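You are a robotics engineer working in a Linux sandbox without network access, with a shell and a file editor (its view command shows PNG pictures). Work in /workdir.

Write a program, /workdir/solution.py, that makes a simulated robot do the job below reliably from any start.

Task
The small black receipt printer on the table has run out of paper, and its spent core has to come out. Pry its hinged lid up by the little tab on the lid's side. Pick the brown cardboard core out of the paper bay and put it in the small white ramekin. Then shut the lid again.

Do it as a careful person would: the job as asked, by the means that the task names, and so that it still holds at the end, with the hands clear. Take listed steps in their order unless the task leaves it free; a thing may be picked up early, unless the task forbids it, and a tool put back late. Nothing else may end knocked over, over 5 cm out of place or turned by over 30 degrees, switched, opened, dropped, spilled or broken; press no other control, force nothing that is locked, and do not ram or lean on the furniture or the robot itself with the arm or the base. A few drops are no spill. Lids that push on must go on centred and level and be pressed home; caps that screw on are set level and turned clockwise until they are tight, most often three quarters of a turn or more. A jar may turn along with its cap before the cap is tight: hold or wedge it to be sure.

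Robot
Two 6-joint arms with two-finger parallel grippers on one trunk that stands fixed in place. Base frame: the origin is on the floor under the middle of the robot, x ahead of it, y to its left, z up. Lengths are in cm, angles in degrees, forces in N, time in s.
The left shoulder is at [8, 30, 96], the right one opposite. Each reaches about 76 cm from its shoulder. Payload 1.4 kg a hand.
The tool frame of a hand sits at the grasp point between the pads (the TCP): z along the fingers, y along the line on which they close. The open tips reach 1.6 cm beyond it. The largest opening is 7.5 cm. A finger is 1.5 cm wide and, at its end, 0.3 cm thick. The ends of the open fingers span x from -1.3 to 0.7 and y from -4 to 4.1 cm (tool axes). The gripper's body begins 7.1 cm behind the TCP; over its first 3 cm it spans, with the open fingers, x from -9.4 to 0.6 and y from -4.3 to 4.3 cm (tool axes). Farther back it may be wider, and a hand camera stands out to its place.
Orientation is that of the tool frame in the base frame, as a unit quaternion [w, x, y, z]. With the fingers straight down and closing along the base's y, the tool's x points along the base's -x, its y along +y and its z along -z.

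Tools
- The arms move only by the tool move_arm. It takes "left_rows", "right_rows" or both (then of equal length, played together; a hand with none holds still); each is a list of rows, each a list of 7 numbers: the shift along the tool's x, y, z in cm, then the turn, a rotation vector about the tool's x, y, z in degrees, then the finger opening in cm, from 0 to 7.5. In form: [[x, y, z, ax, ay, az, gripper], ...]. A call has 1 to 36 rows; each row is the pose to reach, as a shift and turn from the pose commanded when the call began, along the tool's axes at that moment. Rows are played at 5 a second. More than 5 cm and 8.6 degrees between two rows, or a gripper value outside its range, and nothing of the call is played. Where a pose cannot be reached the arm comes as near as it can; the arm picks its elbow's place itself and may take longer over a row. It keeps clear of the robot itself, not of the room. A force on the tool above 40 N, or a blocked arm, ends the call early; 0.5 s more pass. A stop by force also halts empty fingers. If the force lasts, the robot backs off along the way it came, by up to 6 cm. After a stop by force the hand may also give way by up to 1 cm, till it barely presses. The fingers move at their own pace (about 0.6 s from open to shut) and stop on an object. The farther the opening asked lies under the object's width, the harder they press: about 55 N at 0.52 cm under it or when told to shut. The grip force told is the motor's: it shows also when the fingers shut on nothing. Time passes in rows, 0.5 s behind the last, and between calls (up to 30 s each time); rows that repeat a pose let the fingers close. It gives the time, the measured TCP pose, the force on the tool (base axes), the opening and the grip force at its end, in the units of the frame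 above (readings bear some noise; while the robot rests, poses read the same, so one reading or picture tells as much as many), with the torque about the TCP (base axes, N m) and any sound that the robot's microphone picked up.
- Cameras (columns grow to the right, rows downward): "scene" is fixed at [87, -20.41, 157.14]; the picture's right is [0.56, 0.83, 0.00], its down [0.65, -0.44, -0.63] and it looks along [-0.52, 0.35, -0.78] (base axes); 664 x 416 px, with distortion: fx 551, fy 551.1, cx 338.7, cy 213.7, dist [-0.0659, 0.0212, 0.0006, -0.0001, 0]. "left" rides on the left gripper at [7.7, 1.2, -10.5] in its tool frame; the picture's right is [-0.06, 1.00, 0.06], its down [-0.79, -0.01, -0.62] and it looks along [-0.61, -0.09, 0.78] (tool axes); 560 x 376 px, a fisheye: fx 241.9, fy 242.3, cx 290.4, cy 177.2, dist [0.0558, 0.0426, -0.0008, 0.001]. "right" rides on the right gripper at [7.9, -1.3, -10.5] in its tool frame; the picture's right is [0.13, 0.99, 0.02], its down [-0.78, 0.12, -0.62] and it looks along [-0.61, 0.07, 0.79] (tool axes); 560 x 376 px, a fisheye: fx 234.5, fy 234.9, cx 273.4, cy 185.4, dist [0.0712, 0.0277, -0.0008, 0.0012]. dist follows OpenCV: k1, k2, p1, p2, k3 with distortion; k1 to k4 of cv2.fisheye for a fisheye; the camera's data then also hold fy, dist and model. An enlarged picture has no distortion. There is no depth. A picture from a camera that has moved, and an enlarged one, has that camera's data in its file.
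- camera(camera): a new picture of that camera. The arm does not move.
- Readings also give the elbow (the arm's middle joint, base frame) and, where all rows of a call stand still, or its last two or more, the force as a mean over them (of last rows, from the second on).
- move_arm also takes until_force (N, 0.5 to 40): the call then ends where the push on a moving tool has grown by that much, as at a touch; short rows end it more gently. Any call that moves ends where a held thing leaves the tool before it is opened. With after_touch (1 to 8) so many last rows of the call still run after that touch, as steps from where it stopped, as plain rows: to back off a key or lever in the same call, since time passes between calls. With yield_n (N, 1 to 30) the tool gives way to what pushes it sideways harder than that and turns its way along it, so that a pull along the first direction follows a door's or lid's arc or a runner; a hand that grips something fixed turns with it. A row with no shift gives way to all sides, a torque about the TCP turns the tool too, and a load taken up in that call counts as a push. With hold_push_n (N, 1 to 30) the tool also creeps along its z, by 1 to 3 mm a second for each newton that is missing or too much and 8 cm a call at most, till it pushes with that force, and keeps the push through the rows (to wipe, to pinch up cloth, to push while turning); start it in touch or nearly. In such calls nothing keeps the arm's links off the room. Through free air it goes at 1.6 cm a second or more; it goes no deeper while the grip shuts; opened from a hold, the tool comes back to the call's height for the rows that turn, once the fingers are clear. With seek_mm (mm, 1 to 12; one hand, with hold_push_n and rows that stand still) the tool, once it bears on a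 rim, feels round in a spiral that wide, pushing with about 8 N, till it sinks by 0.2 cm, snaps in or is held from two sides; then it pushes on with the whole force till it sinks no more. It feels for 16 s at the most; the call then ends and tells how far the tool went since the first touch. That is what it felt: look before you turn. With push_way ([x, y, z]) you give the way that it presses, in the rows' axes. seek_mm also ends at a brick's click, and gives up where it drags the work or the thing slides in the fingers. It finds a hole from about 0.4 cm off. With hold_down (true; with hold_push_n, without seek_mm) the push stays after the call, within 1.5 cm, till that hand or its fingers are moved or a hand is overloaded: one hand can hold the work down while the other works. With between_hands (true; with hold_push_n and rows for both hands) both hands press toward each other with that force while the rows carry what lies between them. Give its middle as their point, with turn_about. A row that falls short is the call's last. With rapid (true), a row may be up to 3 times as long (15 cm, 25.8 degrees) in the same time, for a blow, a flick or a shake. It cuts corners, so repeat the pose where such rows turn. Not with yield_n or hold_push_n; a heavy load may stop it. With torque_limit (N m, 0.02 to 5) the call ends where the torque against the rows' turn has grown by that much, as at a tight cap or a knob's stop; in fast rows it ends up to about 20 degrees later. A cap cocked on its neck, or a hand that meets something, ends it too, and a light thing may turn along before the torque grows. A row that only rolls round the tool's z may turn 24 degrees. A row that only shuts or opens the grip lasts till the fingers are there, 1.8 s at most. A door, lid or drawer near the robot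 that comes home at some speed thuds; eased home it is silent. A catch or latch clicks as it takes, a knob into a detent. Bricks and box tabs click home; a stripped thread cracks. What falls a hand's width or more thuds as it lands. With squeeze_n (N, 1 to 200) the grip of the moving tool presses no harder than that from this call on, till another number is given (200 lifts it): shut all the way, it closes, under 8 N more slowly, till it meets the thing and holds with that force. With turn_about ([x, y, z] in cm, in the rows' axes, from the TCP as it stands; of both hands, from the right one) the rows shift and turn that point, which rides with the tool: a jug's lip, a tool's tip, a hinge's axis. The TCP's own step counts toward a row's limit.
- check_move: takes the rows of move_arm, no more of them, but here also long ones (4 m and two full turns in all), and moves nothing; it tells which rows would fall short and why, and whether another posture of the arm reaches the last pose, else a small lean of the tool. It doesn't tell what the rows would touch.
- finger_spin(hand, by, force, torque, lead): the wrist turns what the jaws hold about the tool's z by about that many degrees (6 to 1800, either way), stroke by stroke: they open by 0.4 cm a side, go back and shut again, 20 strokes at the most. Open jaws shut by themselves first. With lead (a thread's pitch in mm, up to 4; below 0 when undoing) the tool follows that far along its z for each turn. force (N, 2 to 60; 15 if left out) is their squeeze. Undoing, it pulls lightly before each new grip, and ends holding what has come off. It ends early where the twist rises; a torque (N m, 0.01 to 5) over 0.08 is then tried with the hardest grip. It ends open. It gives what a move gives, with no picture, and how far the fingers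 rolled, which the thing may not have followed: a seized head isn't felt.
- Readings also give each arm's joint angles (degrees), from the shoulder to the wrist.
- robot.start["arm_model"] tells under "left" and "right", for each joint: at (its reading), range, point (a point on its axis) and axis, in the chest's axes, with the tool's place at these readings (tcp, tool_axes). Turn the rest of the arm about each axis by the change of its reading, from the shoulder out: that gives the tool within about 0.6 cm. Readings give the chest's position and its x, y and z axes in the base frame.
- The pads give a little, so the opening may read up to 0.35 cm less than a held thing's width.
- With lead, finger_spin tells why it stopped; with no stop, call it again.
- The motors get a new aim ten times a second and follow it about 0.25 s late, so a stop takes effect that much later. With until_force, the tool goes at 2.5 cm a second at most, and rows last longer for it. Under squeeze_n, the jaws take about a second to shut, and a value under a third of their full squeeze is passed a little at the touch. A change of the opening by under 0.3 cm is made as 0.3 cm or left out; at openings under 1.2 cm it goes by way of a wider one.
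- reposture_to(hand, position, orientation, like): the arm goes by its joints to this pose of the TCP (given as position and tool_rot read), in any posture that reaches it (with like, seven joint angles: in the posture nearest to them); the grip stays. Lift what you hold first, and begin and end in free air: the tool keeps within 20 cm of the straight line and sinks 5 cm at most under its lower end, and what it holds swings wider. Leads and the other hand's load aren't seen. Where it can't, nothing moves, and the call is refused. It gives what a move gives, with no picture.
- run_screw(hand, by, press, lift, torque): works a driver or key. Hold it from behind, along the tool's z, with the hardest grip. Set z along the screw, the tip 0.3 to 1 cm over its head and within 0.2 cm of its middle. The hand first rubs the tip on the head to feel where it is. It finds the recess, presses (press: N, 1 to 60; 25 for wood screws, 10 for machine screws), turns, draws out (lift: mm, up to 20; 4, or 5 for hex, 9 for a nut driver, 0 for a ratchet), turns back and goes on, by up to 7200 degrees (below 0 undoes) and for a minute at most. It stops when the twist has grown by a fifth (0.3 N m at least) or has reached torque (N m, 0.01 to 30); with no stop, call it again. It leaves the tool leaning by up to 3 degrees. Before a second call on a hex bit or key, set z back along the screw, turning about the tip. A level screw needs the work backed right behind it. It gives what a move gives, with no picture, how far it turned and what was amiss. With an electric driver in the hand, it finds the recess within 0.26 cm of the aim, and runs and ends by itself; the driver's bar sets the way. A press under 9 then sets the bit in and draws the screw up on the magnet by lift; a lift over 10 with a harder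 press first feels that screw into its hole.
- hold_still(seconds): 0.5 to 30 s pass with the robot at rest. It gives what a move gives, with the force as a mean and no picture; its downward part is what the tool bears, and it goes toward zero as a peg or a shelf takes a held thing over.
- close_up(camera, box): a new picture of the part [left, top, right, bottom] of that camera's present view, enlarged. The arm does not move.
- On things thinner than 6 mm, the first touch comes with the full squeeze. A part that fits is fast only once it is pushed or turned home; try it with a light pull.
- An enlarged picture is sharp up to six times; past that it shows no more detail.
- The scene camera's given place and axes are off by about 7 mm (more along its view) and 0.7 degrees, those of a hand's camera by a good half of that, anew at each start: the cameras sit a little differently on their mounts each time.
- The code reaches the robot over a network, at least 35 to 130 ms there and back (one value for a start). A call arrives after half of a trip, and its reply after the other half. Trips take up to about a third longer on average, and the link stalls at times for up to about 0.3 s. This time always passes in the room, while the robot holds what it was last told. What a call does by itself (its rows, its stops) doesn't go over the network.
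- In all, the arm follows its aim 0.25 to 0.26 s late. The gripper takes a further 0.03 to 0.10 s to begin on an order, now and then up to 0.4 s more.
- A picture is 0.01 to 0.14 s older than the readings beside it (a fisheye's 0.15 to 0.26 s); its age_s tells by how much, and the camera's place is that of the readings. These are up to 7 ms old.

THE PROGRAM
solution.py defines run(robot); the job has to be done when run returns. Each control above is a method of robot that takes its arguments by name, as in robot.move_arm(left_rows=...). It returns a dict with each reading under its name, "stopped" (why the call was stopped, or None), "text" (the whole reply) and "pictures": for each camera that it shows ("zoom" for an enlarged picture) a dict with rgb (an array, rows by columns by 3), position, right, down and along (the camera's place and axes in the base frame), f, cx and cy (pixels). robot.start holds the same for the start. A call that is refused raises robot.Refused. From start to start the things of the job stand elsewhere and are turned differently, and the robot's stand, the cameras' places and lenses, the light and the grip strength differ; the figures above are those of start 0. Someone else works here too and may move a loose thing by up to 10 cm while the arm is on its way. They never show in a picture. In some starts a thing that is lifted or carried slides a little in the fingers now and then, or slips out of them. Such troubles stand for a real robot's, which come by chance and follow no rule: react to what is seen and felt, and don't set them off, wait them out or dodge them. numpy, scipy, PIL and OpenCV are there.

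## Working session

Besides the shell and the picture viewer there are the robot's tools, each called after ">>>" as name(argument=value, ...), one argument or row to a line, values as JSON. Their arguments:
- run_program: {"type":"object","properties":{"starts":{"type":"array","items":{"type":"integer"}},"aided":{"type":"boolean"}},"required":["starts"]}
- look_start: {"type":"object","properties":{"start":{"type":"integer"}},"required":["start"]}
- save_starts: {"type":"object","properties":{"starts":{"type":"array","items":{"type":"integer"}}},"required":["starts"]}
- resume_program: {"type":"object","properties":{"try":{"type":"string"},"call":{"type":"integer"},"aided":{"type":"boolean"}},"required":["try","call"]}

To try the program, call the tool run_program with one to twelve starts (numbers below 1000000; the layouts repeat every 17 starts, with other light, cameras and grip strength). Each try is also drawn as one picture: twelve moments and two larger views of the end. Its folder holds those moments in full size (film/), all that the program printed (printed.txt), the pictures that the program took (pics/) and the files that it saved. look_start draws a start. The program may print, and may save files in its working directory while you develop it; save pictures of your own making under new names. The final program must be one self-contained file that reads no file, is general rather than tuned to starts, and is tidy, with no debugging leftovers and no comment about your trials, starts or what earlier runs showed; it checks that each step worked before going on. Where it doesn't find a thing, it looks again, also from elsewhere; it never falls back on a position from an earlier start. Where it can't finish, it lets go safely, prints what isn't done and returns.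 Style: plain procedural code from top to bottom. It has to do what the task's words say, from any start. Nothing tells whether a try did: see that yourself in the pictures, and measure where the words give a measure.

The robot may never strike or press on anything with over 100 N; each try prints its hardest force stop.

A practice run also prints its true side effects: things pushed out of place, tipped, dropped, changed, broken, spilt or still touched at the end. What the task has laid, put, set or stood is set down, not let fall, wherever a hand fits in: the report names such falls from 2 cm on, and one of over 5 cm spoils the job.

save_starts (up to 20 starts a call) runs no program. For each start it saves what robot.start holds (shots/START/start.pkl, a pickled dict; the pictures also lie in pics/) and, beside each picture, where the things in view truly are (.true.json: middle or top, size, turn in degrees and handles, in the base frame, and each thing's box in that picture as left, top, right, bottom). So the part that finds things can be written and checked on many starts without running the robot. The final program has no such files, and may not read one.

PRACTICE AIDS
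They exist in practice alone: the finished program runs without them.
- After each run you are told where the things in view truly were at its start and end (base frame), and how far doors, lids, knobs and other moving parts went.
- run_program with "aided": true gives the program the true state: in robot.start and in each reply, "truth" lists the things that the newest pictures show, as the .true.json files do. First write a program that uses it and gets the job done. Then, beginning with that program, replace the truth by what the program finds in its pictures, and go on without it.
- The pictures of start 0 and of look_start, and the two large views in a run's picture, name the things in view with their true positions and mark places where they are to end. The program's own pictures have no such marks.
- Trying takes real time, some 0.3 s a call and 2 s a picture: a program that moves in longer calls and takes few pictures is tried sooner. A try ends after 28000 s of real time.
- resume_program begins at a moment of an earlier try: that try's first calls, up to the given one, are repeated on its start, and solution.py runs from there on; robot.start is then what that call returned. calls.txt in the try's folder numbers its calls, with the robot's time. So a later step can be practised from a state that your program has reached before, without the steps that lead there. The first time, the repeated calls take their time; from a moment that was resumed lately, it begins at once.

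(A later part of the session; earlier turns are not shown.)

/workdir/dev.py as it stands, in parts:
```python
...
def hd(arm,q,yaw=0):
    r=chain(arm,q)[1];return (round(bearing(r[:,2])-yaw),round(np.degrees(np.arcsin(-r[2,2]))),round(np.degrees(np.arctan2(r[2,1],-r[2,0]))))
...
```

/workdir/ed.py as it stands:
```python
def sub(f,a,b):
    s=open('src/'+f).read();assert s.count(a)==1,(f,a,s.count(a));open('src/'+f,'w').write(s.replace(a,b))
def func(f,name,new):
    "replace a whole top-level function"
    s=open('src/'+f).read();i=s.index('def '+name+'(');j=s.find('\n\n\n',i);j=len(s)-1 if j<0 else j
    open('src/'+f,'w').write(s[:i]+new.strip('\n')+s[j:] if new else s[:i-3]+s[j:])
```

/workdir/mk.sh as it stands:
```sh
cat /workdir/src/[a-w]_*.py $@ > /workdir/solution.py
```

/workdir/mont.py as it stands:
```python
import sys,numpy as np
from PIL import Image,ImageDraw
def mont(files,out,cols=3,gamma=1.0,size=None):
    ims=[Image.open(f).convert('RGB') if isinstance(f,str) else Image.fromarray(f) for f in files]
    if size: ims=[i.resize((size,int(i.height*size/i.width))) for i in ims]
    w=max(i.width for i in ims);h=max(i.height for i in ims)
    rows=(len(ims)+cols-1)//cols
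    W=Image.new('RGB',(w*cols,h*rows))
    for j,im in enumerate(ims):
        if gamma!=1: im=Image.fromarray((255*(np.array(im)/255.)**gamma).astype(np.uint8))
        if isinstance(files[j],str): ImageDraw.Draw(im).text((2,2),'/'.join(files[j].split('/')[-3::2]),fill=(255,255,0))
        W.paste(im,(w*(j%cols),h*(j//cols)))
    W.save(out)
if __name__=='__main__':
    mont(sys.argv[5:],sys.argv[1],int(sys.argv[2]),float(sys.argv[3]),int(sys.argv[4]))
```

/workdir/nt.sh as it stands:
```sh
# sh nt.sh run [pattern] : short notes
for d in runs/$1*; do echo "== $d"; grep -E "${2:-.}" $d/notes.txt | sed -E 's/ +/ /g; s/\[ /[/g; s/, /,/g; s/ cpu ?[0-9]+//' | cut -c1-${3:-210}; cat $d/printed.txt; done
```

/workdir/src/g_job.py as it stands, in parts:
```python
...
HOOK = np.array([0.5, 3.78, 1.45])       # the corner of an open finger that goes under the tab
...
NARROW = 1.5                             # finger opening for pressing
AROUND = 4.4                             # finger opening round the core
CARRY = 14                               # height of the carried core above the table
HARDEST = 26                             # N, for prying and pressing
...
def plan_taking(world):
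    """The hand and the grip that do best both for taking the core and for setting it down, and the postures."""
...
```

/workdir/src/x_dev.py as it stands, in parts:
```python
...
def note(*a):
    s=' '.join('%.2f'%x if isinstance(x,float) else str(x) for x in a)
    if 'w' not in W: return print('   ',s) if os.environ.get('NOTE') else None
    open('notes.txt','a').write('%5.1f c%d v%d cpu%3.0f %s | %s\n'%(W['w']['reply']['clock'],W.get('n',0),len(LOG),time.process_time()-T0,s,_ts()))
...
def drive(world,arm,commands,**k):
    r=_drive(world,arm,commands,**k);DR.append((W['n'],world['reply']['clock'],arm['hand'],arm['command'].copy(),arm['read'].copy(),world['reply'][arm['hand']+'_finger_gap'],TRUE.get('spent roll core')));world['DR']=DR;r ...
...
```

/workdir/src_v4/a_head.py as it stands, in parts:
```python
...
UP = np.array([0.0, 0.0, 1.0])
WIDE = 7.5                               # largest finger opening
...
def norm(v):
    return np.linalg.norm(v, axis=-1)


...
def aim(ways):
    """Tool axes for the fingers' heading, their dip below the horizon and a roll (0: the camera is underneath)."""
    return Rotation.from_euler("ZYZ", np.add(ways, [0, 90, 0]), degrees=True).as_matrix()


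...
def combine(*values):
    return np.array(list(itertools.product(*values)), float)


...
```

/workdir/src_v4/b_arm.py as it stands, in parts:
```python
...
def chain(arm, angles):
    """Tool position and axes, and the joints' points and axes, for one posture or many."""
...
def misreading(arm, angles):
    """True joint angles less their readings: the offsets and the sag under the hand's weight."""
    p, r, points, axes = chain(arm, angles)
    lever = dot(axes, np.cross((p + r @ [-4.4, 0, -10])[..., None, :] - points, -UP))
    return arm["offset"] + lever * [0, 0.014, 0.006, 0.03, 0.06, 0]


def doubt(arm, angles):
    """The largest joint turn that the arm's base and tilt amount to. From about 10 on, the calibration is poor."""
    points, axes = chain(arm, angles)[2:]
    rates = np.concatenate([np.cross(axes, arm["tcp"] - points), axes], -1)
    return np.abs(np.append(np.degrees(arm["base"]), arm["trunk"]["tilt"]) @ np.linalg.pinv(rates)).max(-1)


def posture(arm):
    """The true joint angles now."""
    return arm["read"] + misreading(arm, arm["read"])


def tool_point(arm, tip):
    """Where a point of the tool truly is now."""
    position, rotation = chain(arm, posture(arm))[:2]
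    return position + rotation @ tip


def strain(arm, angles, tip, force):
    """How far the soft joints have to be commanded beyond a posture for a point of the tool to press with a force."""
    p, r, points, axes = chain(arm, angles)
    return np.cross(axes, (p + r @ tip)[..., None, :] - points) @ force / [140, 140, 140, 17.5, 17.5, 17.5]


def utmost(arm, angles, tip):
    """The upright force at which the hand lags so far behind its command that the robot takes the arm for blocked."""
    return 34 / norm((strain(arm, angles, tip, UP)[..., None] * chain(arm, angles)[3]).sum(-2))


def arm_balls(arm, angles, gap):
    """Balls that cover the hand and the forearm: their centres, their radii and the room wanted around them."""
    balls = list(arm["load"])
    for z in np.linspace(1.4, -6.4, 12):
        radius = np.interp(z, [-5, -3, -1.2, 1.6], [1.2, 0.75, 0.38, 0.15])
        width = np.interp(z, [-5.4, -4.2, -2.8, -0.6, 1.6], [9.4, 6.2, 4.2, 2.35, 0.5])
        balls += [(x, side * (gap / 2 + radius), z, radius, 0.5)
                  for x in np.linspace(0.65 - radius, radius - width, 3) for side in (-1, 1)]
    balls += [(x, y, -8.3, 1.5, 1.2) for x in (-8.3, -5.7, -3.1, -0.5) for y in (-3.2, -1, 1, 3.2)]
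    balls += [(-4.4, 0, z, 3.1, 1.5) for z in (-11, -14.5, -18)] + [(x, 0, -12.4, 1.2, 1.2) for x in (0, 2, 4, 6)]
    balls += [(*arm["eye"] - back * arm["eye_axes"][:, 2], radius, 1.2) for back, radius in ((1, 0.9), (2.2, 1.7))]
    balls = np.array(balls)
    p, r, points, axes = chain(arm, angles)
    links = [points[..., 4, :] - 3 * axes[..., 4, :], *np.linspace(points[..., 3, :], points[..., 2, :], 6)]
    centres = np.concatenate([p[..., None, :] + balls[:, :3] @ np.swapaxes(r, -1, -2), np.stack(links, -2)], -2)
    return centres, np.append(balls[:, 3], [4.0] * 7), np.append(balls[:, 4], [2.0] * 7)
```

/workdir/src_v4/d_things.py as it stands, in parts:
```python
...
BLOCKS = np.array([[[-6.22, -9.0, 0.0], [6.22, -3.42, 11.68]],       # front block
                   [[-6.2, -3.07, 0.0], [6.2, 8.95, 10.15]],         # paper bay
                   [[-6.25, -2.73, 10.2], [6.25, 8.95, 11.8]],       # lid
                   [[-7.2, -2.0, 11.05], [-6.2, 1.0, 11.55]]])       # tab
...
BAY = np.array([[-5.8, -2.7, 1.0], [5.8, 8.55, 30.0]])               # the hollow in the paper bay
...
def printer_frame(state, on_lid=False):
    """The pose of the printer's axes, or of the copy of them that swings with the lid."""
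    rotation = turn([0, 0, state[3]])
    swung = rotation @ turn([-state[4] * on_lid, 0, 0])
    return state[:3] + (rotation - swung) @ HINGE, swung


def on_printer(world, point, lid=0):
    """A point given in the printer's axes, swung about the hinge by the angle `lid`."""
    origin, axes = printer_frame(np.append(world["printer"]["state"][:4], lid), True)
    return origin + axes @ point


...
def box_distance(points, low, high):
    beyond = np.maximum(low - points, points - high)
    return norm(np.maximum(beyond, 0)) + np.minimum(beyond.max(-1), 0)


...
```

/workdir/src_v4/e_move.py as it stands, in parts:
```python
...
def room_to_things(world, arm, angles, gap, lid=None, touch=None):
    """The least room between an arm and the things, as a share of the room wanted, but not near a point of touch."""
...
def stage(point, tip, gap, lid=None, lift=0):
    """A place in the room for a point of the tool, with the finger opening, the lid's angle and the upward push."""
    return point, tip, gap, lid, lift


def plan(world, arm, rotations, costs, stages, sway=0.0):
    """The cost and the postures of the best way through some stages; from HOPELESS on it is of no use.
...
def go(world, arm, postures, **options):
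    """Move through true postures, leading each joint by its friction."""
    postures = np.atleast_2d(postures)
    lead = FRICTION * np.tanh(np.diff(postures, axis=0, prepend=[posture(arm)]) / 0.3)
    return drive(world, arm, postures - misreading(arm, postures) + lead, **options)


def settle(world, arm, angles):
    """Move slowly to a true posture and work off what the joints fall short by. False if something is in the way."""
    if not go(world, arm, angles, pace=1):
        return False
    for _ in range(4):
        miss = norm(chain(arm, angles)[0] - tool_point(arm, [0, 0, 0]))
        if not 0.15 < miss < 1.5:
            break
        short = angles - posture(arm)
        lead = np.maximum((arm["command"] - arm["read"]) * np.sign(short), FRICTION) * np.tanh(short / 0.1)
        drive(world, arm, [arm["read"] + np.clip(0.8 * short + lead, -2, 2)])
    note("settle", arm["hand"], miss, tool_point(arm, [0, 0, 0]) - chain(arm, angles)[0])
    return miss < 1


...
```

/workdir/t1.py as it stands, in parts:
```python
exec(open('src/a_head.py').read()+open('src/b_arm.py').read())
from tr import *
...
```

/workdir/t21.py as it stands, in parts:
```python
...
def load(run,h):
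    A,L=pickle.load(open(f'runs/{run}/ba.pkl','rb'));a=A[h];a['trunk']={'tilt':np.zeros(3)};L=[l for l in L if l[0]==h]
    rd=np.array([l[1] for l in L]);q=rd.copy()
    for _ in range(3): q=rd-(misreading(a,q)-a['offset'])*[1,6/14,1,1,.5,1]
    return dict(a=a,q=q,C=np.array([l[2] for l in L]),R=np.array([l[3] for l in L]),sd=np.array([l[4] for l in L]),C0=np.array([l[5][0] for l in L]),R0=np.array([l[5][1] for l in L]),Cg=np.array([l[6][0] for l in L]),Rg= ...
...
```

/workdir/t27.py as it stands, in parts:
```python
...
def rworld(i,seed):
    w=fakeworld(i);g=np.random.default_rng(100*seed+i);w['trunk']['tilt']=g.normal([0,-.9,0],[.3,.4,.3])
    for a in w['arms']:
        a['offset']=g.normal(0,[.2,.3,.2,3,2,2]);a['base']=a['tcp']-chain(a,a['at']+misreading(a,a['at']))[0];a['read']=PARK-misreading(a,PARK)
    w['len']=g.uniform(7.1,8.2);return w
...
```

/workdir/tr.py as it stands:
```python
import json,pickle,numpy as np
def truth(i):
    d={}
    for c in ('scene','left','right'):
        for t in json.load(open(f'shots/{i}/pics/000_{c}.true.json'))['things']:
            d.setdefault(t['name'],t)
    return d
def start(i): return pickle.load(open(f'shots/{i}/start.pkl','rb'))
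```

View /workdir/v/m.png

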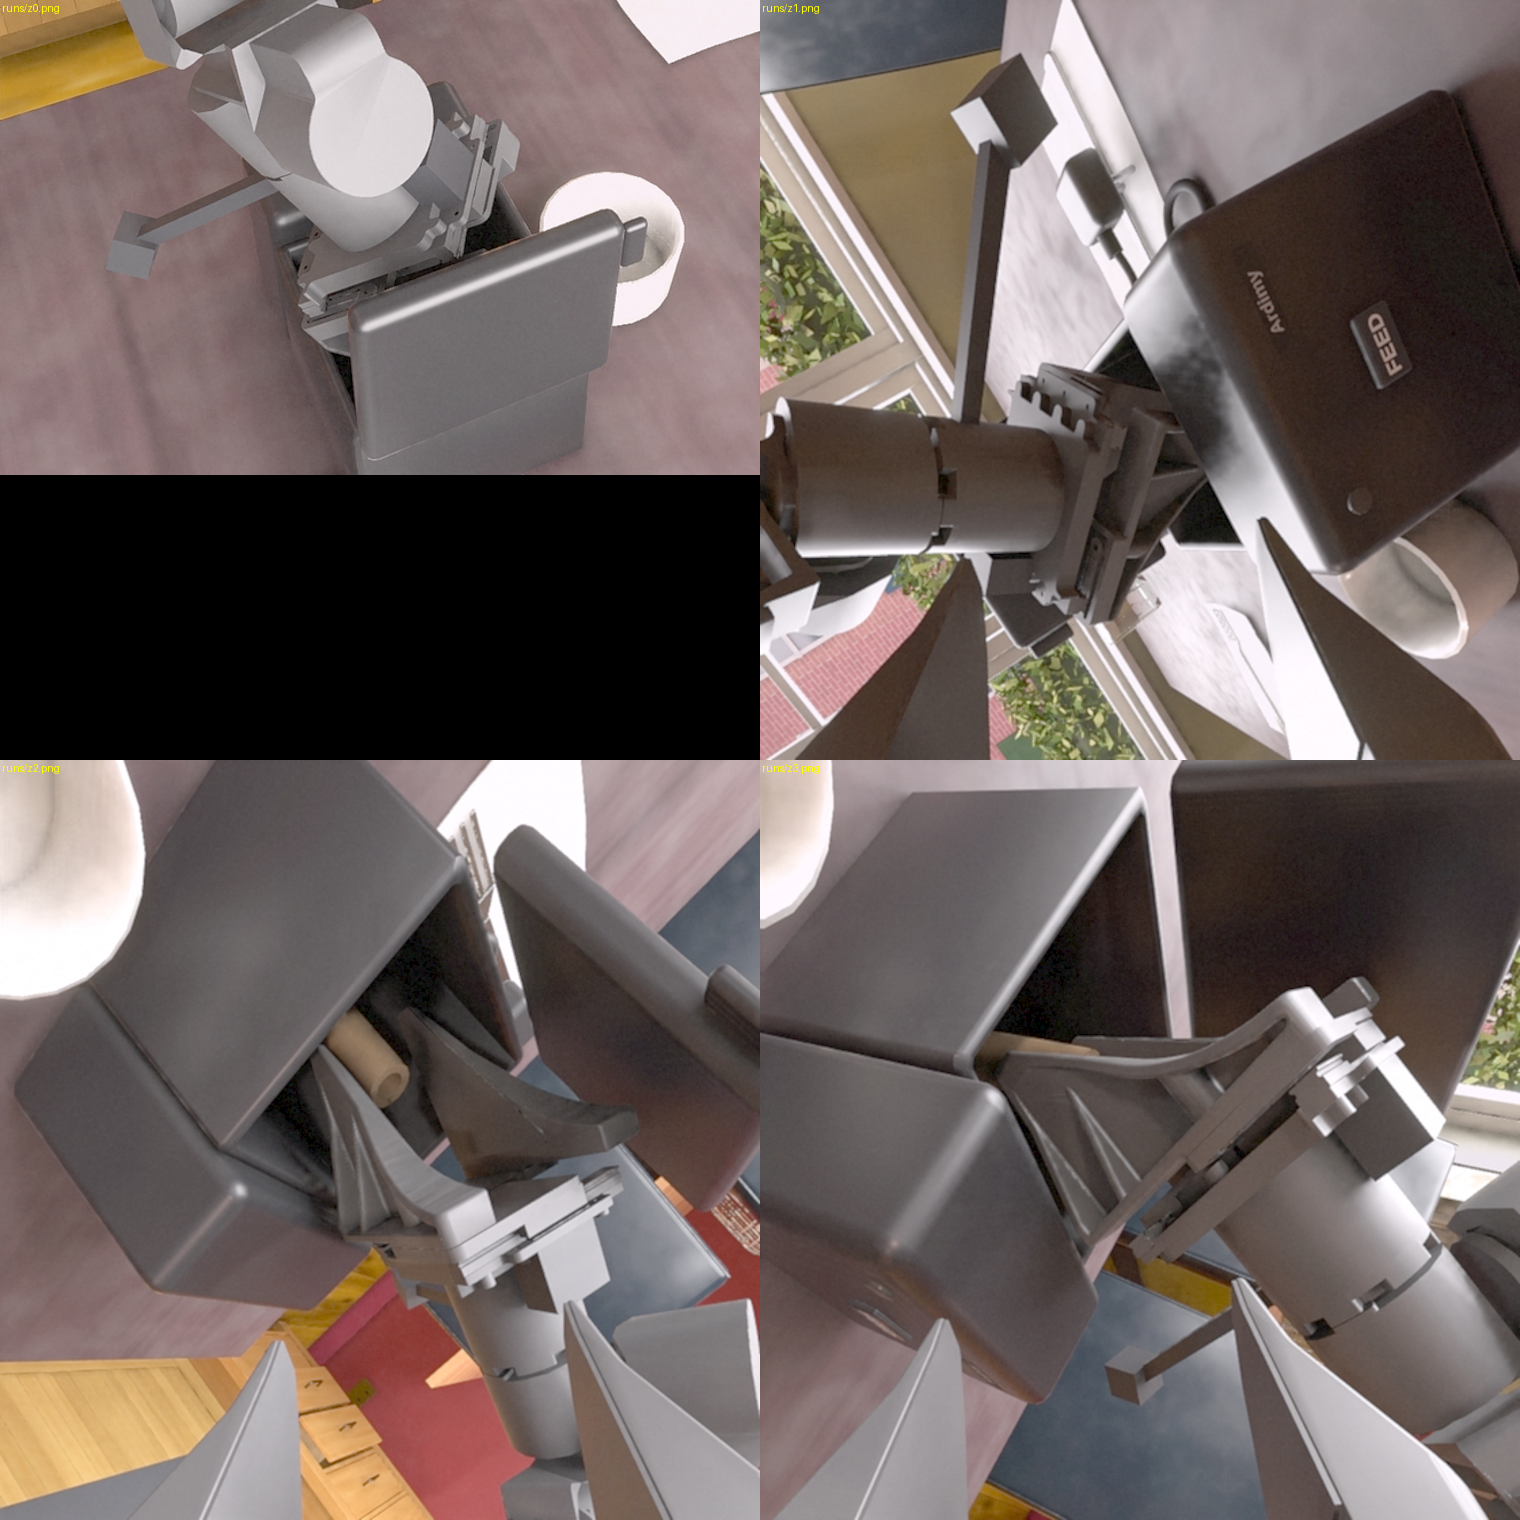

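```bash
cd /workdir && export OMP_NUM_THREADS=1 OPENBLAS_NUM_THREADS=1 && cat > t38.py <<'E'
from dev import *
for d in sorted(glob.glob('runs/%s*'%sys.argv[1])):
    w,L=pickle.load(open(f'{d}/log.pkl','rb'));DR=w['DR']
    for a,b,t in w['ST']:
        arm=w[DR[a][2]];e=[chain(arm,x[4])[0]-chain(arm,t)[0] for x in DR[a:b]]
        if not(b<len(DR) and DR[b-1][5]>3.2 and DR[b][5]<2.5 and DR[b][2]==DR[a][2]): continue
        st=[s for _,_,s in L if s['core'] is not None][0];w['printer']['state']=s=st['printer'];q=DR[b-1][4]+misreading(arm,DR[b-1][4]);arm['load']=[]
        p,r=chain(arm,q)[:2];o,ax=printer_frame(s)
        z=np.linspace(1.4,-6.4,60);th=2*np.interp(z, [-5, -3, -1.2, 1.6], [1.2, 0.75, 0.38, 0.15])
        P=np.concatenate([np.stack([.65+0*z,sd*(2.2+th),z],-1) for sd in(-1,1)]);lc=(p+P@r.T-o)@ax
        D=box_distance(lc,*BLOCKS[0]);D2=box_distance(lc,BLOCKS[0,0]+.35,BLOCKS[0,1]-.35)-.35
        tb=box_distance(lc,*BLOCKS[1]);tw=-box_distance(lc,*BAY);D3=np.where(tw>0,np.hypot(np.maximum(tb,0),tw),tb)
        print(d[-3:],arm['hand'][0],hd(arm,q,s[3]),'e',(e[0]@r)[0].round(2),(e[-1]@r)[0].round(2),'sharp %.2f round %.2f bay %.2f'%(D.min(),D2.min(),D3.min()),P[D.argmin()],lc[D.argmin()])
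E
python3 t38.py 021; cat t27.py
```

```text
201 r (132, 54, -2) e -0.34 -0.32 sharp 0.30 round 0.42 bay 0.72 [ 0.65  4.6  -5.34] [-0.35 -3.13 11.77]
202 r (158, 50, -2) e -0.48 -0.04 sharp 0.17 round 0.17 bay -0.25 [ 0.65  4.6  -6.4 ] [ 3.42 -3.25 11.21]
203 r (148, 54, -2) e -0.74 -0.44 sharp 0.38 round 0.48 bay 0.49 [ 0.65  4.6  -6.14] [ 1.64 -3.08 11.85]
204 l (21, 44, 1) e -0.91 -0.59 sharp 0.14 round 0.24 bay 0.30 [ 0.65 -4.6  -6.27] [-3.56 -3.29 11.73]
205 r (162, 44, -2) e -0.27 -0.21 sharp 0.14 round 0.14 bay -0.23 [ 0.65  4.6  -6.4 ] [ 4.22 -3.28 11.11]
206 r (146, 54, -2) e -0.35 -0.28 sharp 0.34 round 0.45 bay 0.52 [ 0.65  4.6  -6.  ] [ 1.42 -3.11 11.82]
207 r (170, 45, -1) e -0.03 0.07 sharp 0.38 round 0.38 bay -0.31 [ 0.65  4.6  -6.4 ] [ 5.09 -3.04 10.74]
208 r (128, 53, -1) e -0.35 -0.33 sharp 0.02 round 0.14 bay 0.50 [ 0.65  4.6  -5.21] [-1.36 -3.4  11.67]
209 l (76, 48, 0) e -0.67 -0.71 sharp 0.25 round 0.40 bay 0.69 [ 0.65 -4.6  -6.4 ] [ 3.26 -3.26 11.88]
210 r (144, 53, -2) e -0.63 -0.62 sharp 0.31 round 0.41 bay 0.60 [ 0.65  4.6  -5.74] [ 1.04 -3.16 11.85]
211 l (89, 45, 0) e -0.32 -0.05 sharp 0.39 round 0.41 bay 0.73 [ 0.65 -4.6  -6.4 ] [ 4.77 -3.03 11.5 ]
212 l (83, 50, 0) e -0.15 0.05 sharp 0.46 round 0.59 bay 0.89 [ 0.65 -4.6  -6.4 ] [ 3.86 -3.02 11.91]
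from dev import *
def rworld(i,seed):
    w=fakeworld(i);g=np.random.default_rng(100*seed+i);w['trunk']['tilt']=g.normal([0,-.9,0],[.3,.4,.3])
    for a in w['arms']:
        a['offset']=g.normal(0,[.2,.3,.2,3,2,2]);a['base']=a['tcp']-chain(a,a['at']+misreading(a,a['at']))[0];a['read']=PARK-misreading(a,PARK)
    w['len']=g.uniform(7.1,8.2);return w
if __name__=='__main__':
  for i in range(17):
    w=rworld(i,int(sys.argv[1]));o='%d j4 %s'%(i,[round(a['offset'][3]) for a in w['arms']])
    try:
        p,h=plan_prying(w);o+=' pry %.0f hold %.0f'%(doubt(w['left'],p[1]),doubt(w['right'],h[1]))
    except GiveUp as e:o+=' '+str(e)
    w['printer']['state'][4]=57
    try: p=plan_swinging(w);o+=' swing %s'%doubt(w['left'],p[[1,4,7]]).round()
    except GiveUp as e:o+=' '+str(e)
    w['printer']['state'][4]=93;w['core'].update(state=np.array([*on_printer(w,[0,3,1.05]),0,0,w['len'],1.1]),size=(w['len'],1.1))
    try:
        a,s,gh,p=plan_taking(w);o+=' take %s %d d%.1f %s room %.1f'%(a['hand'][0],s,w['len']-gh,doubt(a,p).round(),room_to_things(w,a,p[2],AROUND,None,chain(a,p[2])[0]));o+=' set %s'%doubt(a,plan_setting(w,a,s,gh)[1]).round()
    except GiveUp as e:o+=' '+str(e)
    try: p,a=plan_shutting(w);o+=' shut %s %s'%(a['hand'][0],doubt(a,p[[0,1,-1]]).round())
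    except GiveUp as e:o+=' '+str(e)
    print(o,flush=True)
```

```bash
cd /workdir && export OMP_NUM_THREADS=1 OPENBLAS_NUM_THREADS=1 && cat ed.py t31.py; cp -r src src_v5; time python3 t31.py 2>&1 | cut -c1-230
```

```text
def sub(f,a,b):
    s=open('src/'+f).read();assert s.count(a)==1,(f,a,s.count(a));open('src/'+f,'w').write(s.replace(a,b))
def func(f,name,new):
    "replace a whole top-level function"
    s=open('src/'+f).read();i=s.index('def '+name+'(');j=s.find('\n\n\n',i);j=len(s)-1 if j<0 else j
    open('src/'+f,'w').write(s[:i]+new.strip('\n')+s[j:] if new else s[:i-3]+s[j:])
from t27 import *
for i in range(17):
    w=rworld(i,1);l,r=w['arms'];yaw=w['printer']['state'][3];o,ax=printer_frame(w['printer']['state'])
    pr,ho=plan_prying(w);P,R=chain(r,ho[1])[:2]
    d=strain(l,pr[1],HOOK,18*UP+ax[:,0]);q=pr[1]+np.linspace(0,d,4)[1:];P2,R2=chain(l,q)[:2]
    print(i,yaw,'L',hd(l,pr[1],yaw),'%.0f d%.0f'%(utmost(l,pr[1],HOOK),doubt(l,pr[1])),pr[1][3:].round(),'R',hd(r,ho[1],yaw),'%.0f'%utmost(r,ho[1],TIPS),((P+R@TIPS-o)@ax)[0].round(1),*((P2+R2@HOOK-o)@ax).round(1))
0 -50.0 L (35, 25, -90) 17 d3 [-35. 100.  95.] R (124, 45, 90) 32 -3.0 [-3.5  0.6 16.8] [-1.9  1.  24.2] [-1.5  0.9 31.8]
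1 -93.0 L (25, 15, -90) 25 d7 [-35.  46.  76.] R (135, 55, 90) 27 -3.0 [-5.4  0.7 14.7] [-4.7  1.2 19.5] [-4.2  1.1 24.3]
2 -93.0 L (20, 5, -90) 26 d3 [-40.  38.  84.] R (129, 65, 90) 31 -3.0 [-5.7  0.5 15. ] [-5.3  0.7 20.2] [-5.   0.5 25.3]
3 -132.0 L (60, 5, -90) 26 d6 [-32.  37.  85.] R (143, 45, 45) 21 -1.5 [-6.3  0.6 15.2] [-6.   0.9 20.4] [-5.6  0.8 25.6]
4 -88.0 L (35, 15, -90) 20 d9 [-38.  62.  82.] R (141, 55, 90) 30 -3.0 [-5.   1.  16.3] [-4.2  1.4 22.8] [-3.8  0.9 29.3]
5 -86.0 L (30, 10, -90) 26 d1 [-46.  44.  80.] R (135, 55, 90) 25 -3.0 [-5.6  0.7 14.6] [-5.   1.2 19.3] [-4.6  1.1 23.9]
6 -94.0 L (25, 10, -90) 25 d5 [-37.  43.  80.] R (133, 55, 90) 27 -3.0 [-5.5  0.6 15. ] [-5.   0.9 20.2] [-4.6  0.7 25.3]
7 -130.0 L (60, 5, -90) 29 d2 [-39.  33.  83.] R (147, 45, 45) 21 -1.5 [-6.3  0.5 14.5] [-6.2  0.9 19.1] [-5.8  0.9 23.6]
8 -96.0 L (35, 10, -90) 26 d8 [-43.  42.  80.] R (144, 55, 90) 26 -3.0 [-5.7  0.7 14.7] [-5.2  1.2 19.5] [-4.8  1.1 24.2]
9 -94.0 L (25, 5, -90) 26 d1 [-46.  40.  85.] R (134, 65, 90) 31 -3.0 [-5.7  0.6 14.9] [-5.3  1.  20. ] [-5.   0.8 25. ]
10 -95.0 L (35, 10, -90) 25 d3 [-45.  44.  80.] R (142, 55, 90) 26 -3.0 [-5.7  0.7 14.6] [-5.2  1.2 19.4] [-4.8  1.1 24.1]
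11 -49.0 L (30, 25, -90) 17 d3 [-34.  93.  92.] R (108, 45, 45) 27 -3.0 [-3.7  0.6 16.7] [-2.1  0.9 24. ] [-1.7  0.7 31.5]
12 -95.0 L (25, 5, -90) 26 d4 [-42.  39.  83.] R (136, 65, 90) 31 -3.0 [-5.8  0.5 14.9] [-5.4  0.8 19.9] [-5.1  0.5 24.9]
13 -96.0 L (35, 15, -90) 25 d11 [-39.  49.  78.] R (141, 55, 90) 26 -3.0 [-5.4  0.8 14.7] [-4.8  1.4 19.5] [-4.2  1.3 24.4]
14 -89.0 L (25, 10, -90) 27 d2 [-41.  41.  78.] R (135, 55, 90) 26 -3.0 [-5.6  0.6 14.5] [-5.1  1.  19.2] [-4.7  0.9 23.8]
15 -96.0 L (25, 5, -90) 25 d1 [-48.  42.  86.] R (120, 55, 90) 24 -3.0 [-5.7  0.6 15. ] [-5.2  0.9 20.2] [-5.   0.6 25.4]
16 -89.0 L (20, 10, -90) 27 d3 [-45.  40.  78.] R (133, 55, 90) 27 -3.0 [-5.5  0.6 14.3] [-5.   1.  18.8] [-4.6  1.  23.2]
real	0m17.715s
user	0m16.986s
sys	0m0.644s
```

```bash
cd /workdir && export OMP_NUM_THREADS=1 OPENBLAS_NUM_THREADS=1 && cat > t39.py <<'E'
from t27 import *
for i in (0,11):
    w=rworld(i,1);l,r=w['arms'];yaw=w['printer']['state'][3];o,ax=printer_frame(w['printer']['state'])
    stages = [stage(on_printer(w, [-10, -2.5, 9.9]), HOOK, WIDE), stage(on_printer(w, [-6.3, -0.3, 9.9]), HOOK, WIDE, lift=HARDEST)]
    print(i,w['printer']['state'])
    for way in combine(range(15,86,10),range(0,26,5),[-90]):
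        c,p=plan(w,l,aim(way+[yaw,0,0])[None],0,stages)
        if c<6:
            d=strain(l,p[1],HOOK,18*UP+ax[:,0]);q=p[1]+np.linspace(0,d,4)[1:];P2,R2=chain(l,q)[:2]
            print(way[:2],'c %.1f+%.1f'%(c,(((way - [45, 0, -90]) / 30) ** 2).sum()),'ut %.0f d%.0f'%(utmost(l,p[1],HOOK),doubt(l,p[1])),p[1].round(),*((P2+R2@HOOK-o)@ax).round(1))
E
python3 t39.py; sh nt.sh 021_start204 'pry|pried|printer|settle' 200 | head -24; ls runs | grep -E 'start(0|11|17|28|34|119|204|113)$'
```

```text
0 [ 61.1  -1.8  74.6 -50.    0. ]
[15. 20.] c 1.2+1.4 ut 19 d3 [ 19.  40. 114. -43.  75.  84.] [-4.1  0.5 16.2] [-2.8  0.7 22.8] [-2.5  0.4 29.5]
[15. 25.] c 0.8+1.7 ut 19 d3 [ 20.  39. 110. -32.  76.  83.] [-3.9  0.5 16. ] [-2.3  0.8 22.5] [-1.7  0.6 29.1]
[25. 20.] c 2.0+0.9 ut 17 d3 [ 23.  39. 118. -45.  88.  89.] [-3.9  0.5 16.8] [-2.6  0.7 24. ] [-2.5  0.4 31.3]
[25. 25.] c 1.0+1.1 ut 18 d3 [ 23.  37. 114. -35.  88.  89.] [-3.7  0.6 16.5] [-2.1  0.9 23.6] [-1.6  0.7 30.8]
[35. 20.] c 2.4+0.6 ut 16 d3 [ 27.  38. 119. -46. 101.  94.] [-3.8  0.5 17.1] [-2.5  0.8 24.6] [-2.5  0.5 32.3]
[35. 25.] c 1.2+0.8 ut 17 d3 [ 27.  36. 116. -35. 100.  95.] [-3.5  0.6 16.8] [-1.9  1.  24.2] [-1.5  0.9 31.8]
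[45. 20.] c 2.1+0.4 ut 16 d3 [ 31.  37. 119. -43. 114.  99.] [-3.7  0.5 17. ] [-2.5  0.9 24.6] [-2.5  0.8 32.3]
[45. 25.] c 1.8+0.7 ut 17 d3 [ 30.  36. 115. -33. 113. 101.] [-3.5  0.6 16.8] [-1.9  1.1 24.2] [-1.5  1.2 31.9]
[55. 20.] c 3.0+0.6 ut 16 d3 [ 35.  38. 116. -38. 127. 106.] [-3.8  0.5 16.7] [-2.4  1.  23.8] [-2.3  1.1 31.1]
11 [ 61.8  -0.8  75.5 -49.    0. ]
[15. 20.] c 1.0+1.4 ut 19 d3 [ 18.  40. 113. -41.  74.  84.] [-4.2  0.4 16.2] [-2.9  0.6 22.8] [-2.6  0.3 29.5]
[15. 25.] c 0.8+1.7 ut 20 d3 [ 18.  38. 109. -31.  75.  83.] [-3.9  0.5 16. ] [-2.4  0.8 22.5] [-1.8  0.5 29.1]
[25. 20.] c 1.6+0.9 ut 17 d3 [ 21.  38. 117. -44.  87.  89.] [-4.   0.5 16.8] [-2.7  0.7 24. ] [-2.6  0.3 31.3]
[25. 25.] c 1.0+1.1 ut 18 d3 [ 21.  36. 113. -33.  87.  89.] [-3.7  0.6 16.6] [-2.2  0.9 23.6] [-1.7  0.6 30.9]
[35. 20.] c 2.0+0.6 ut 16 d3 [ 25.  37. 119. -44. 100.  94.] [-3.8  0.5 17.1] [-2.6  0.7 24.7] [-2.7  0.4 32.4]
[35. 25.] c 1.2+0.8 ut 17 d3 [ 25.  35. 115. -34. 100.  95.] [-3.6  0.6 16.9] [-2.   1.  24.3] [-1.7  0.8 31.9]
[45. 20.] c 1.9+0.4 ut 16 d3 [ 29.  37. 118. -42. 113. 100.] [-3.8  0.5 17.1] [-2.5  0.8 24.7] [-2.6  0.7 32.4]
[45. 25.] c 2.1+0.7 ut 17 d3 [ 29.  35. 115. -31. 112. 101.] [-3.5  0.6 16.9] [-2.   1.1 24.3] [-1.6  1.1 32. ]
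[55. 15.] c 2.8+0.4 ut 16 d3 [ 34.  40. 119. -47. 128. 103.] [-4.1  0.3 16.8] [-3.1  0.6 24.1] [-3.4  0.6 31.4]
[75.  5.] c 2.8+1.0 ut 18 d3 [ 42.  50. 110. -54. 157. 104.] [-4.9 -0.  15.3] [-4.2  0.1 20.7] [-4.3  0.2 26.2]
== runs/021_start204
 41.6 c34 v16 printer 0.40 [60.97 -1.81 74.48 -50.12 0.6 ] | P[61.1,-1.8,80.6] -50.0 L-0.0 R[42.4,5.0,76.9] CNone None
 70.3 c43 v18 settle left 0.19 [-0.02 0.09 -0.27] | P[61.1,-1.8,80.6] -50.0 L-0.0 R[42.4,5.0,76.9] CNone None
 73.6 c46 v18 settle right 0.10 [-0.02 -0.05 0.09] | P[61.1,-1.8,80.6] -50.0 L-0.0 R[42.4,5.0,76.9] CNone None
 79.5 c50 v18 pry 2 [-6.36 -0.28 10.52] | P[61.1,-1.8,80.5] -50.0 L0.0 R[42.4,5.0,76.9] CNone None
 80.6 c51 v18 pry 4 [-6.35 -0.32 10.53] | P[61.1,-1.8,80.5] -50.0 L0.0 R[42.4,5.0,76.9] CNone None
 81.6 c52 v18 pry 6 [-6.32 -0.27 10.66] | P[61.1,-1.8,80.5] -50.0 L0.0 R[42.4,5.0,76.9] CNone None
 82.6 c53 v18 pry 8 [-6.21 -0.33 10.76] | P[61.1,-1.8,80.5] -50.0 L0.1 R[42.4,5.0,76.9] CNone None
 83.8 c54 v18 pry 10 [-6.17 -0.31 10.9 ] | P[61.1,-1.8,80.5] -50.0 L0.1 R[42.4,5.0,76.9] CNone None
 84.8 c55 v18 pry 12 [-6.12 -0.35 11.03] | P[61.1,-1.8,80.5] -50.0 L0.1 R[42.4,5.0,76.9] CNone None
 85.8 c56 v18 pry 14 [-6.09 -0.35 11.07] | P[61.1,-1.8,80.6] -50.0 L0.1 R[42.4,5.0,76.9] CNone None
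 87.0 c57 v18 pry 16 [-6.04 -0.36 11.15] | P[61.1,-1.8,80.6] -50.0 L0.2 R[42.4,5.0,76.9] CNone None
 88.0 c58 v18 pry 18 [-5.97 -0.33 11.31] | P[61.1,-1.8,80.6] -50.0 L0.2 R[42.4,5.0,76.9] CNone None
 89.0 c59 v18 pry 20 [-1.88 1.04 36.3 ] | P[62.1,-3.7,80.5] -59.0 L62.0 R[42.4,5.0,76.9] CNone None
 89.0 c59 v18 pried 20 26 26.09 0.70 | P[62.1,-3.7,80.5] -59.0 L62.0 R[42.4,5.0,76.9] CNone None
115.5 c71 v20 printer 0.37 [62.17 -3.61 74.61 -57.98 60.97] | P[62.1,-3.7,80.5] -59.0 L62.0 R[42.4,5.0,76.9] C[64.8,-2.2,79.7] 0
124.4 c75 v21 settle left 0.09 [0.03 -0.08 0.03] | P[62.1,-3.7,80.5] -59.0 L62.0 R[42.4,5.0,76.9] C[64.8,-2.2,79.7] 0
145.6 c83 v23 printer 0.40 [62.33 -3.6 74.61 -58.44 85. ] | P[62.1,-3.7,80.5] -59.0 L91.5 R[42.4,5.0,76.9] C[64.8,-2.2,79.7] 0
165.3 c89 v25 printer 0.39 [62.25 -3.62 74.6 -58.63 85.67] | P[62.1,-3.7,80.5] -59.0 L91.5 R[42.4,5.0,76.9] C[64.8,-2.2,79.7] 0
175.6 c94 v25 settle left 0.11 [0.09 -0.03 -0.06] | P[62.1,-3.7,80.5] -59.0 L91.5 R[42.4,5.0,76.9] C[64.8,-2.2,79.7] 0
182.5 c101 v26 settle left 0.75 [0.35 -0.05 0.51] | P[62.1,-3.7,80.5] -59.0 L91.5 R[42.4,5.0,76.9] C[64.8,-2.2,79.7] 0
195.6 c105 v26 settle left 0.15 [-0.02 0.14 -0.03] | P[62.1,-3.7,80.5] -59.0 L91.5 R[42.4,5.0,76.9] C[41.9,5.4,85.4] 1
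200.3 c111 v28 settle left 0.09 [0.02 -0.05 -0.07] | P[62.1,-3.7,80.5] -59.0 L91.5 R[42.4,5.0,76.9] C[42.5,4.8,79.8] 1
223.0 c121 v30 printer 0.19 [61.87 -3.38 74.6 -59.75 85.67] | P[62.1,-3.7,80.5] -59.0 L91.5 R[42.4,5.0,76.9] C[42.4,4.8,79.2] 0
002_start11
005_start28
006_start28
008_start0
008_start28
009_start11
010_start11
011_start11
012_start11
013_start11
014_start11
015_start0
015_start11
020_start119
021_start204
```

```bash
cd /workdir && export OMP_NUM_THREADS=1 OPENBLAS_NUM_THREADS=1 && python3 - <<'E'
from ed import *
sub('b_arm.py','''        radius = np.interp(z, [-5, -3, -1.2, 1.6], [1.2, 0.75, 0.38, 0.15])
''','''        radius = np.interp(z, [-6.4, -3, -1.2, 1.6], [1.45, 0.75, 0.38, 0.15])
''')
sub('b_arm.py','''                  for x in np.linspace(0.65 - radius, radius - width, 3) for side in (-1, 1)]
''','''                  for x in np.linspace(0.65 - radius, radius - width, 3) for side in (-1, 1)]
        balls += [(0.5, side * (gap / 2 + 2 * radius - 0.2), z, 0.2, 0.5) for side in (-1, 1) if radius > 0.5]
''')
func('e_move.py','settle','''
def settle(world, arm, angles):
    """Move slowly to a true posture and work off what the joints fall short by. False if something is in the way."""
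    free = go(world, arm, angles, pace=1)
    for corrections in itertools.count():
        miss = norm(chain(arm, angles)[0] - tool_point(arm, [0, 0, 0]))
        if corrections == 3 or not (free and 0.25 < miss < 1.5):
            note("settle", arm["hand"], miss, tool_point(arm, [0, 0, 0]) - chain(arm, angles)[0])
            return free and miss < 1.1
        free = drive(world, arm, [arm["command"] + 0.8 * (angles - posture(arm))])
''')
sub('g_job.py','AROUND = 4.4 ','AROUND = 4.0 ')
E
sh mk.sh src/x_dev.py; python3 t27.py 1 | cut -c1-200
```

```text
0 j4 [2, 0] pry 3 hold 1 swing [3. 3. 3.] take l 40 d2.8 [7. 9. 9.] room 1.3 set [2. 2. 2.] shut l [8. 6. 7.]
1 j4 [5, -5] pry 7 hold 7 swing [6. 7. 8.] take l 45 d1.2 [ 9. 12. 13.] room 0.6 set [6. 8. 9.] shut r [15. 10.  8.]
2 j4 [0, -1] pry 3 hold 1 swing [3. 3. 4.] take r 35 d2.8 [1. 2. 2.] room 1.0 set [3. 5. 5.] shut r [2. 2. 2.]
3 j4 [-2, -2] pry 6 hold 3 swing [6. 7. 7.] take r 49 d1.8 [4. 4. 4.] room 0.3 set [5. 6. 5.] shut r [8. 6. 4.]
4 j4 [7, 0] pry 9 hold 1 swing [8. 8. 9.] take r 35 d1.8 [1. 1. 1.] room 1.3 set [1. 1. 1.] shut r [1. 1. 1.]
5 j4 [0, 3] pry 1 hold 4 swing [1. 1. 1.] take l 45 d1.8 [4. 5. 4.] room 0.4 set [2. 2. 2.] shut r [6. 7. 5.]
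6 j4 [3, 2] pry 5 hold 2 swing [4. 5. 6.] take r 28 d2.8 [3. 3. 4.] room 1.1 set [3. 5. 5.] shut r [4. 3. 2.]
7 j4 [-2, -1] pry 2 hold 3 swing [3. 4. 4.] take l 45 d1.8 [4. 3. 2.] room 0.8 set [4. 4. 3.] shut r [4. 3. 3.]
8 j4 [-6, -2] pry 8 hold 3 swing [7. 7. 9.] take r 45 d1.8 [4. 5. 5.] room 0.5 set [5. 7. 7.] shut r [5. 7. 3.]
9 j4 [-1, 0] pry 1 hold 1 swing [1. 1. 1.] take r 35 d1.8 [1. 1. 1.] room 1.0 set [1. 1. 1.] shut r [0. 0. 1.]
10 j4 [2, 3] pry 3 hold 3 swing [3. 3. 3.] take l 45 d1.8 [4. 5. 6.] room 0.5 set [3. 4. 4.] shut r [5. 6. 3.]
11 j4 [1, -3] pry 3 hold 5 swing [3. 3. 3.] take l 40 d2.8 [7. 9. 9.] room 1.4 set [3. 3. 3.] shut l [5. 5. 8.]
12 j4 [-3, -1] pry 4 hold 2 swing [3. 4. 5.] take r 35 d2.8 [3. 3. 3.] room 0.6 set [5. 7. 6.] shut r [5. 4. 2.]
13 j4 [7, 2] pry 11 hold 2 swing [10. 10. 11.] take r 28 d2.8 [2. 3. 4.] room 1.0 set [1. 2. 3.] shut r [3. 3. 2.]
14 j4 [-1, 3] pry 2 hold 4 swing [2. 2. 2.] take r 35 d2.8 [5. 6. 6.] room 1.0 set [6. 7. 7.] shut r [7. 8. 4.]
15 j4 [0, -8] pry 1 hold 10 swing [1. 1. 1.] take r 45 d1.8 [11. 12. 12.] room 0.6 set [16. 20. 20.] shut r [19. 14. 11.]
16 j4 [1, 3] pry 3 hold 3 swing [2. 2. 3.] take r 28 d2.8 [3. 4. 4.] room 1.0 set [2. 2. 2.] shut r [7. 5. 2.]
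```

```bash
cd /workdir && export OMP_NUM_THREADS=1 OPENBLAS_NUM_THREADS=1 && python3 - <<'E'
from ed import *
sub('b_arm.py','''(0.5, side * (gap / 2 + 2 * radius - 0.2), z, 0.2, 0.5)''','''(0.5, side * (gap / 2 + 1.85 * radius), z, 0.1, 0.5)''')
E
cat > t40.py <<'E'
from t27 import *
for seed in map(int,sys.argv[1:]):
  o=''
  for i in (1,3,5,7,8,10,12,15):
    w=rworld(i,seed);w['len']=6.9;t=time.time()
    w['printer']['state'][4]=93;w['core'].update(state=np.array([*on_printer(w,[0,2.6,1.05]),0,0,w['len'],1.1]),size=(w['len'],1.1))
    try:
        a,s,gh,p=plan_taking(w);o+=' | %d %s %d d%.1f r%.1f %.0fs'%(i,a['hand'][0],s,w['len']-gh,room_to_things(w,a,p[2],AROUND,None,chain(a,p[2])[0]),time.time()-t)
    except GiveUp as e:o+=' | %d FAIL'%i
  print(o,flush=True)
E
python3 t40.py 0 1 2 > o1.txt & python3 t40.py 3 4 5 > o2.txt; wait; cat o1.txt o2.txt; grep -h ' core ' runs/02[01]*/notes.txt | sed -E 's/ +/ /g' | awk 'NR%2==1' | cut -c1-230 | head -24
```

```text
 | 1 r 35 d1.8 r0.8 7s | 3 r 45 d1.8 r0.8 3s | 5 r 40 d1.2 r0.4 7s | 7 l 40 d1.2 r0.8 9s | 8 r 40 d1.8 r0.4 6s | 10 l 40 d1.2 r0.5 7s | 12 r 40 d1.2 r0.7 6s | 15 r 35 d1.8 r0.8 4s
 | 1 r 35 d1.8 r0.8 10s | 3 r 45 d1.8 r0.8 8s | 5 l 40 d1.2 r0.4 7s | 7 l 40 d1.2 r0.8 11s | 8 r 40 d1.8 r0.4 10s | 10 l 40 d1.2 r0.5 9s | 12 r 35 d1.8 r0.8 2s | 15 r 35 d1.8 r0.8 12s
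 | 1 r 35 d1.8 r0.8 7s | 3 r 45 d1.8 r0.8 9s | 5 l 40 d1.2 r0.4 4s | 7 l 40 d1.2 r0.7 13s | 8 l 40 d1.2 r0.5 6s | 10 l 40 d1.2 r0.5 6s | 12 r 35 d1.8 r0.8 1s | 15 r 35 d1.8 r0.8 2s
 | 1 r 40 d1.2 r0.7 11s | 3 r 45 d1.8 r0.8 5s | 5 r 40 d1.2 r0.7 5s | 7 l 40 d1.2 r0.8 9s | 8 l 40 d1.2 r0.8 5s | 10 l 40 d1.2 r0.5 7s | 12 r 35 d1.8 r0.8 8s | 15 r 35 d1.8 r0.8 6s
 | 1 r 35 d1.8 r0.8 8s | 3 r 45 d1.8 r0.8 6s | 5 r 40 d1.2 r0.7 7s | 7 l 40 d1.2 r0.8 8s | 8 r 40 d1.8 r0.4 8s | 10 l 40 d1.2 r0.5 7s | 12 r 35 d1.8 r0.8 2s | 15 r 35 d1.8 r0.8 2s
 | 1 r 35 d1.8 r0.8 9s | 3 r 45 d1.8 r0.8 3s | 5 l 40 d1.2 r0.4 5s | 7 r 40 d1.8 r1.2 10s | 8 r 40 d1.8 r0.3 5s | 10 l 40 d1.2 r0.5 6s | 12 r 40 d1.2 r0.7 5s | 15 r 35 d1.8 r0.8 2s
158.6 c90 v25 cpu 22 core [0.54 0.03] [ 57.35 -12.06 75.29 -0.11 -0.02 7.54 1.13] | P[54.1, -12.1, 80.2] -93.0 L93.6 R[63.1, 1.8, 76.5] C[57.1, -12.2, 79.0] 0
274.2 c145 v33 cpu 40 core [ 0. -0.04] [ 52.9 -16.36 75.28 0. 0. 7.54 1.15] | P[54.1, -12.1, 80.2] -93.0 L93.7 R[63.1, 1.8, 76.5] C[61.6, 2.6, 78.3] 44
172.9 c95 v25 cpu 22 core [0.35 0. ] [ 59.15 -13.72 75.09 -0.05 0.02 7.87 1.06] | P[56.6, -11.9, 80.0] -132.0 L90.1 R[60.3, 8.8, 76.3] C[58.8, -13.9, 79.3] 0
154.3 c85 v25 cpu 21 core [0.55 0.03] [60.64 -5.58 75.7 -0.03 0.07 7.58 1.06] | P[57.4, -5.3, 80.6] -95.0 L94.6 R[64.1, 11.7, 76.8] C[60.4, -5.6, 79.5] 0
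162.5 c88 v25 cpu 23 core [0.56 0.08] [59.26 -8.92 76.76 -0.06 0.02 8.24 1.05] | P[55.9, -8.4, 81.7] -96.0 L93.9 R[45.9, 11.1, 78.0] C[58.9, -8.7, 80.9] 0
160.0 c85 v25 cpu 22 core [0.51 0.08] [60.2 -5.47 76.31 -0.1 -0.02 7.92 1.15] | P[57.0, -5.8, 81.1] -89.0 L95.0 R[51.4, 10.2, 77.3] C[60.0, -5.7, 80.2] 0
160.6 c88 v25 cpu 24 core [0.53 0.01] [ 57.67 -15.15 75.46 -0.07 0.01 7.35 1.06] | P[54.4, -14.9, 80.5] -96.0 L94.8 R[62.5, -1.0, 76.6] C[57.4, -15.1, 79.2] 0
155.3 c86 v25 cpu 23 core [ 0.55 -0. ] [57.69 -9.22 75.03 -0.11 0.01 7.23 1.02] | P[54.4, -9.2, 80.0] -89.0 L94.7 R[49.6, 5.6, 76.0] C[57.4, -9.2, 78.7] 0
156.6 c89 v25 cpu 21 core [0.53 0.03] [63.7 -0.11 75.66 -0.08 -0.04 8.32 1.02] | P[61.2, -1.9, 80.6] -51.0 L91.8 R[42.4, 5.0, 76.9] C[63.5, 0.0, 79.7] 0
155.9 c78 v25 cpu 23 core [0.56 0.05] [60.28 -5.78 76.32 -0.13 0.03 7.9 1.15] | P[57.0, -5.8, 81.2] -89.0 L95.0 R[51.4, 10.2, 77.3] C[60.0, -5.8, 80.2] 0
157.9 c83 v25 cpu 23 core [0.52 0.04] [ 57.68 -15.09 75.52 -0.05 0.01 7.25 1.07] | P[54.4, -14.8, 80.4] -96.0 L95.0 R[62.5, -1.0, 76.6] C[57.4, -15.1, 79.2] 0
155.4 c81 v25 cpu 24 core [0.56 0.04] [57.52 -9.16 74.97 -0.05 0.04 7.21 1.02] | P[54.4, -9.2, 80.0] -89.0 L93.7 R[49.6, 5.6, 76.0] C[57.4, -9.1, 78.7] 0
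165.3 c89 v25 cpu 23 core [0.55 0.02] [65.01 -2.06 75.62 -0.05 -0.03 7.98 1.02] | P[62.1, -3.7, 80.5] -59.0 L91.5 R[42.4, 5.0, 76.9] C[64.8, -2.2, 79.7] 0
165.2 c86 v25 cpu 23 core [0.55 0.04] [ 57.37 -12.01 75.24 -0.11 -0.03 7.55 1.13] | P[54.1, -12.0, 80.2] -93.0 L93.4 R[63.1, 1.8, 76.5] C[57.1, -12.2, 79.0] 0
160.7 c86 v25 cpu 23 core [ 0.52 -0.01] [ 61.12 -15.89 76.11 -0.07 -0.01 7.4 1.05] | P[57.9, -15.7, 81.0] -93.0 L94.3 R[53.6, 7.2, 77.1] C[60.9, -15.8, 79.8] 0
168.1 c91 v25 cpu 24 core [0.52 0.05] [ 59.25 -13.86 75.1 -0.12 -0.01 8.44 1.07] | P[56.6, -11.9, 80.0] -132.0 L89.8 R[60.3, 8.8, 76.3] C[58.8, -13.9, 79.3] 0
158.7 c86 v25 cpu 23 core [ 0.49 -0. ] [ 63.79 -12.38 75.27 -0.15 -0.03 7.8 1.03] | P[60.3, -12.5, 80.0] -88.0 L94.8 R[49.2, -0.7, 76.1] C[63.3, -12.4, 79.0] 0
159.9 c83 v25 cpu 24 core [0.54 0.04] [62.9 -0.91 75.77 -0.12 -0.06 7.4 1.02] | P[59.5, -1.3, 80.8] -86.0 L95.0 R[62.3, 15.2, 77.0] C[62.5, -1.1, 79.5] 0
157.6 c81 v25 cpu 22 core [0.61 0.04] [ 60.39 -13.15 76.18 -0.1 -0.02 8.48 1.06] | P[57.2, -12.9, 81.1] -94.0 L92.6 R[57.5, -0.4, 77.2] C[60.2, -13.1, 80.3] 0
160.3 c85 v25 cpu 22 core [0.58 0.02] [58.84 -8.49 75.48 -0.02 0.03 7.81 1.02] | P[56.4, -6.5, 80.3] -130.0 L91.1 R[64.4, 10.1, 76.3] C[58.7, -8.5, 79.3] 0
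151.2 c79 v25 cpu 23 core [0.53 0.01] [59.21 -5. 76.26 -0.05 0.04 7.96 1.02] | P[56.1, -4.8, 81.2] -96.0 L93.7 R[59.1, 10.6, 77.2] C[59.1, -5.1, 80.2] 0
```

```bash
cd /workdir && sh mk.sh src/x_dev.py && python3 -c "import ast;ast.parse(open('solution.py').read())"
```

```text
(no output)
```

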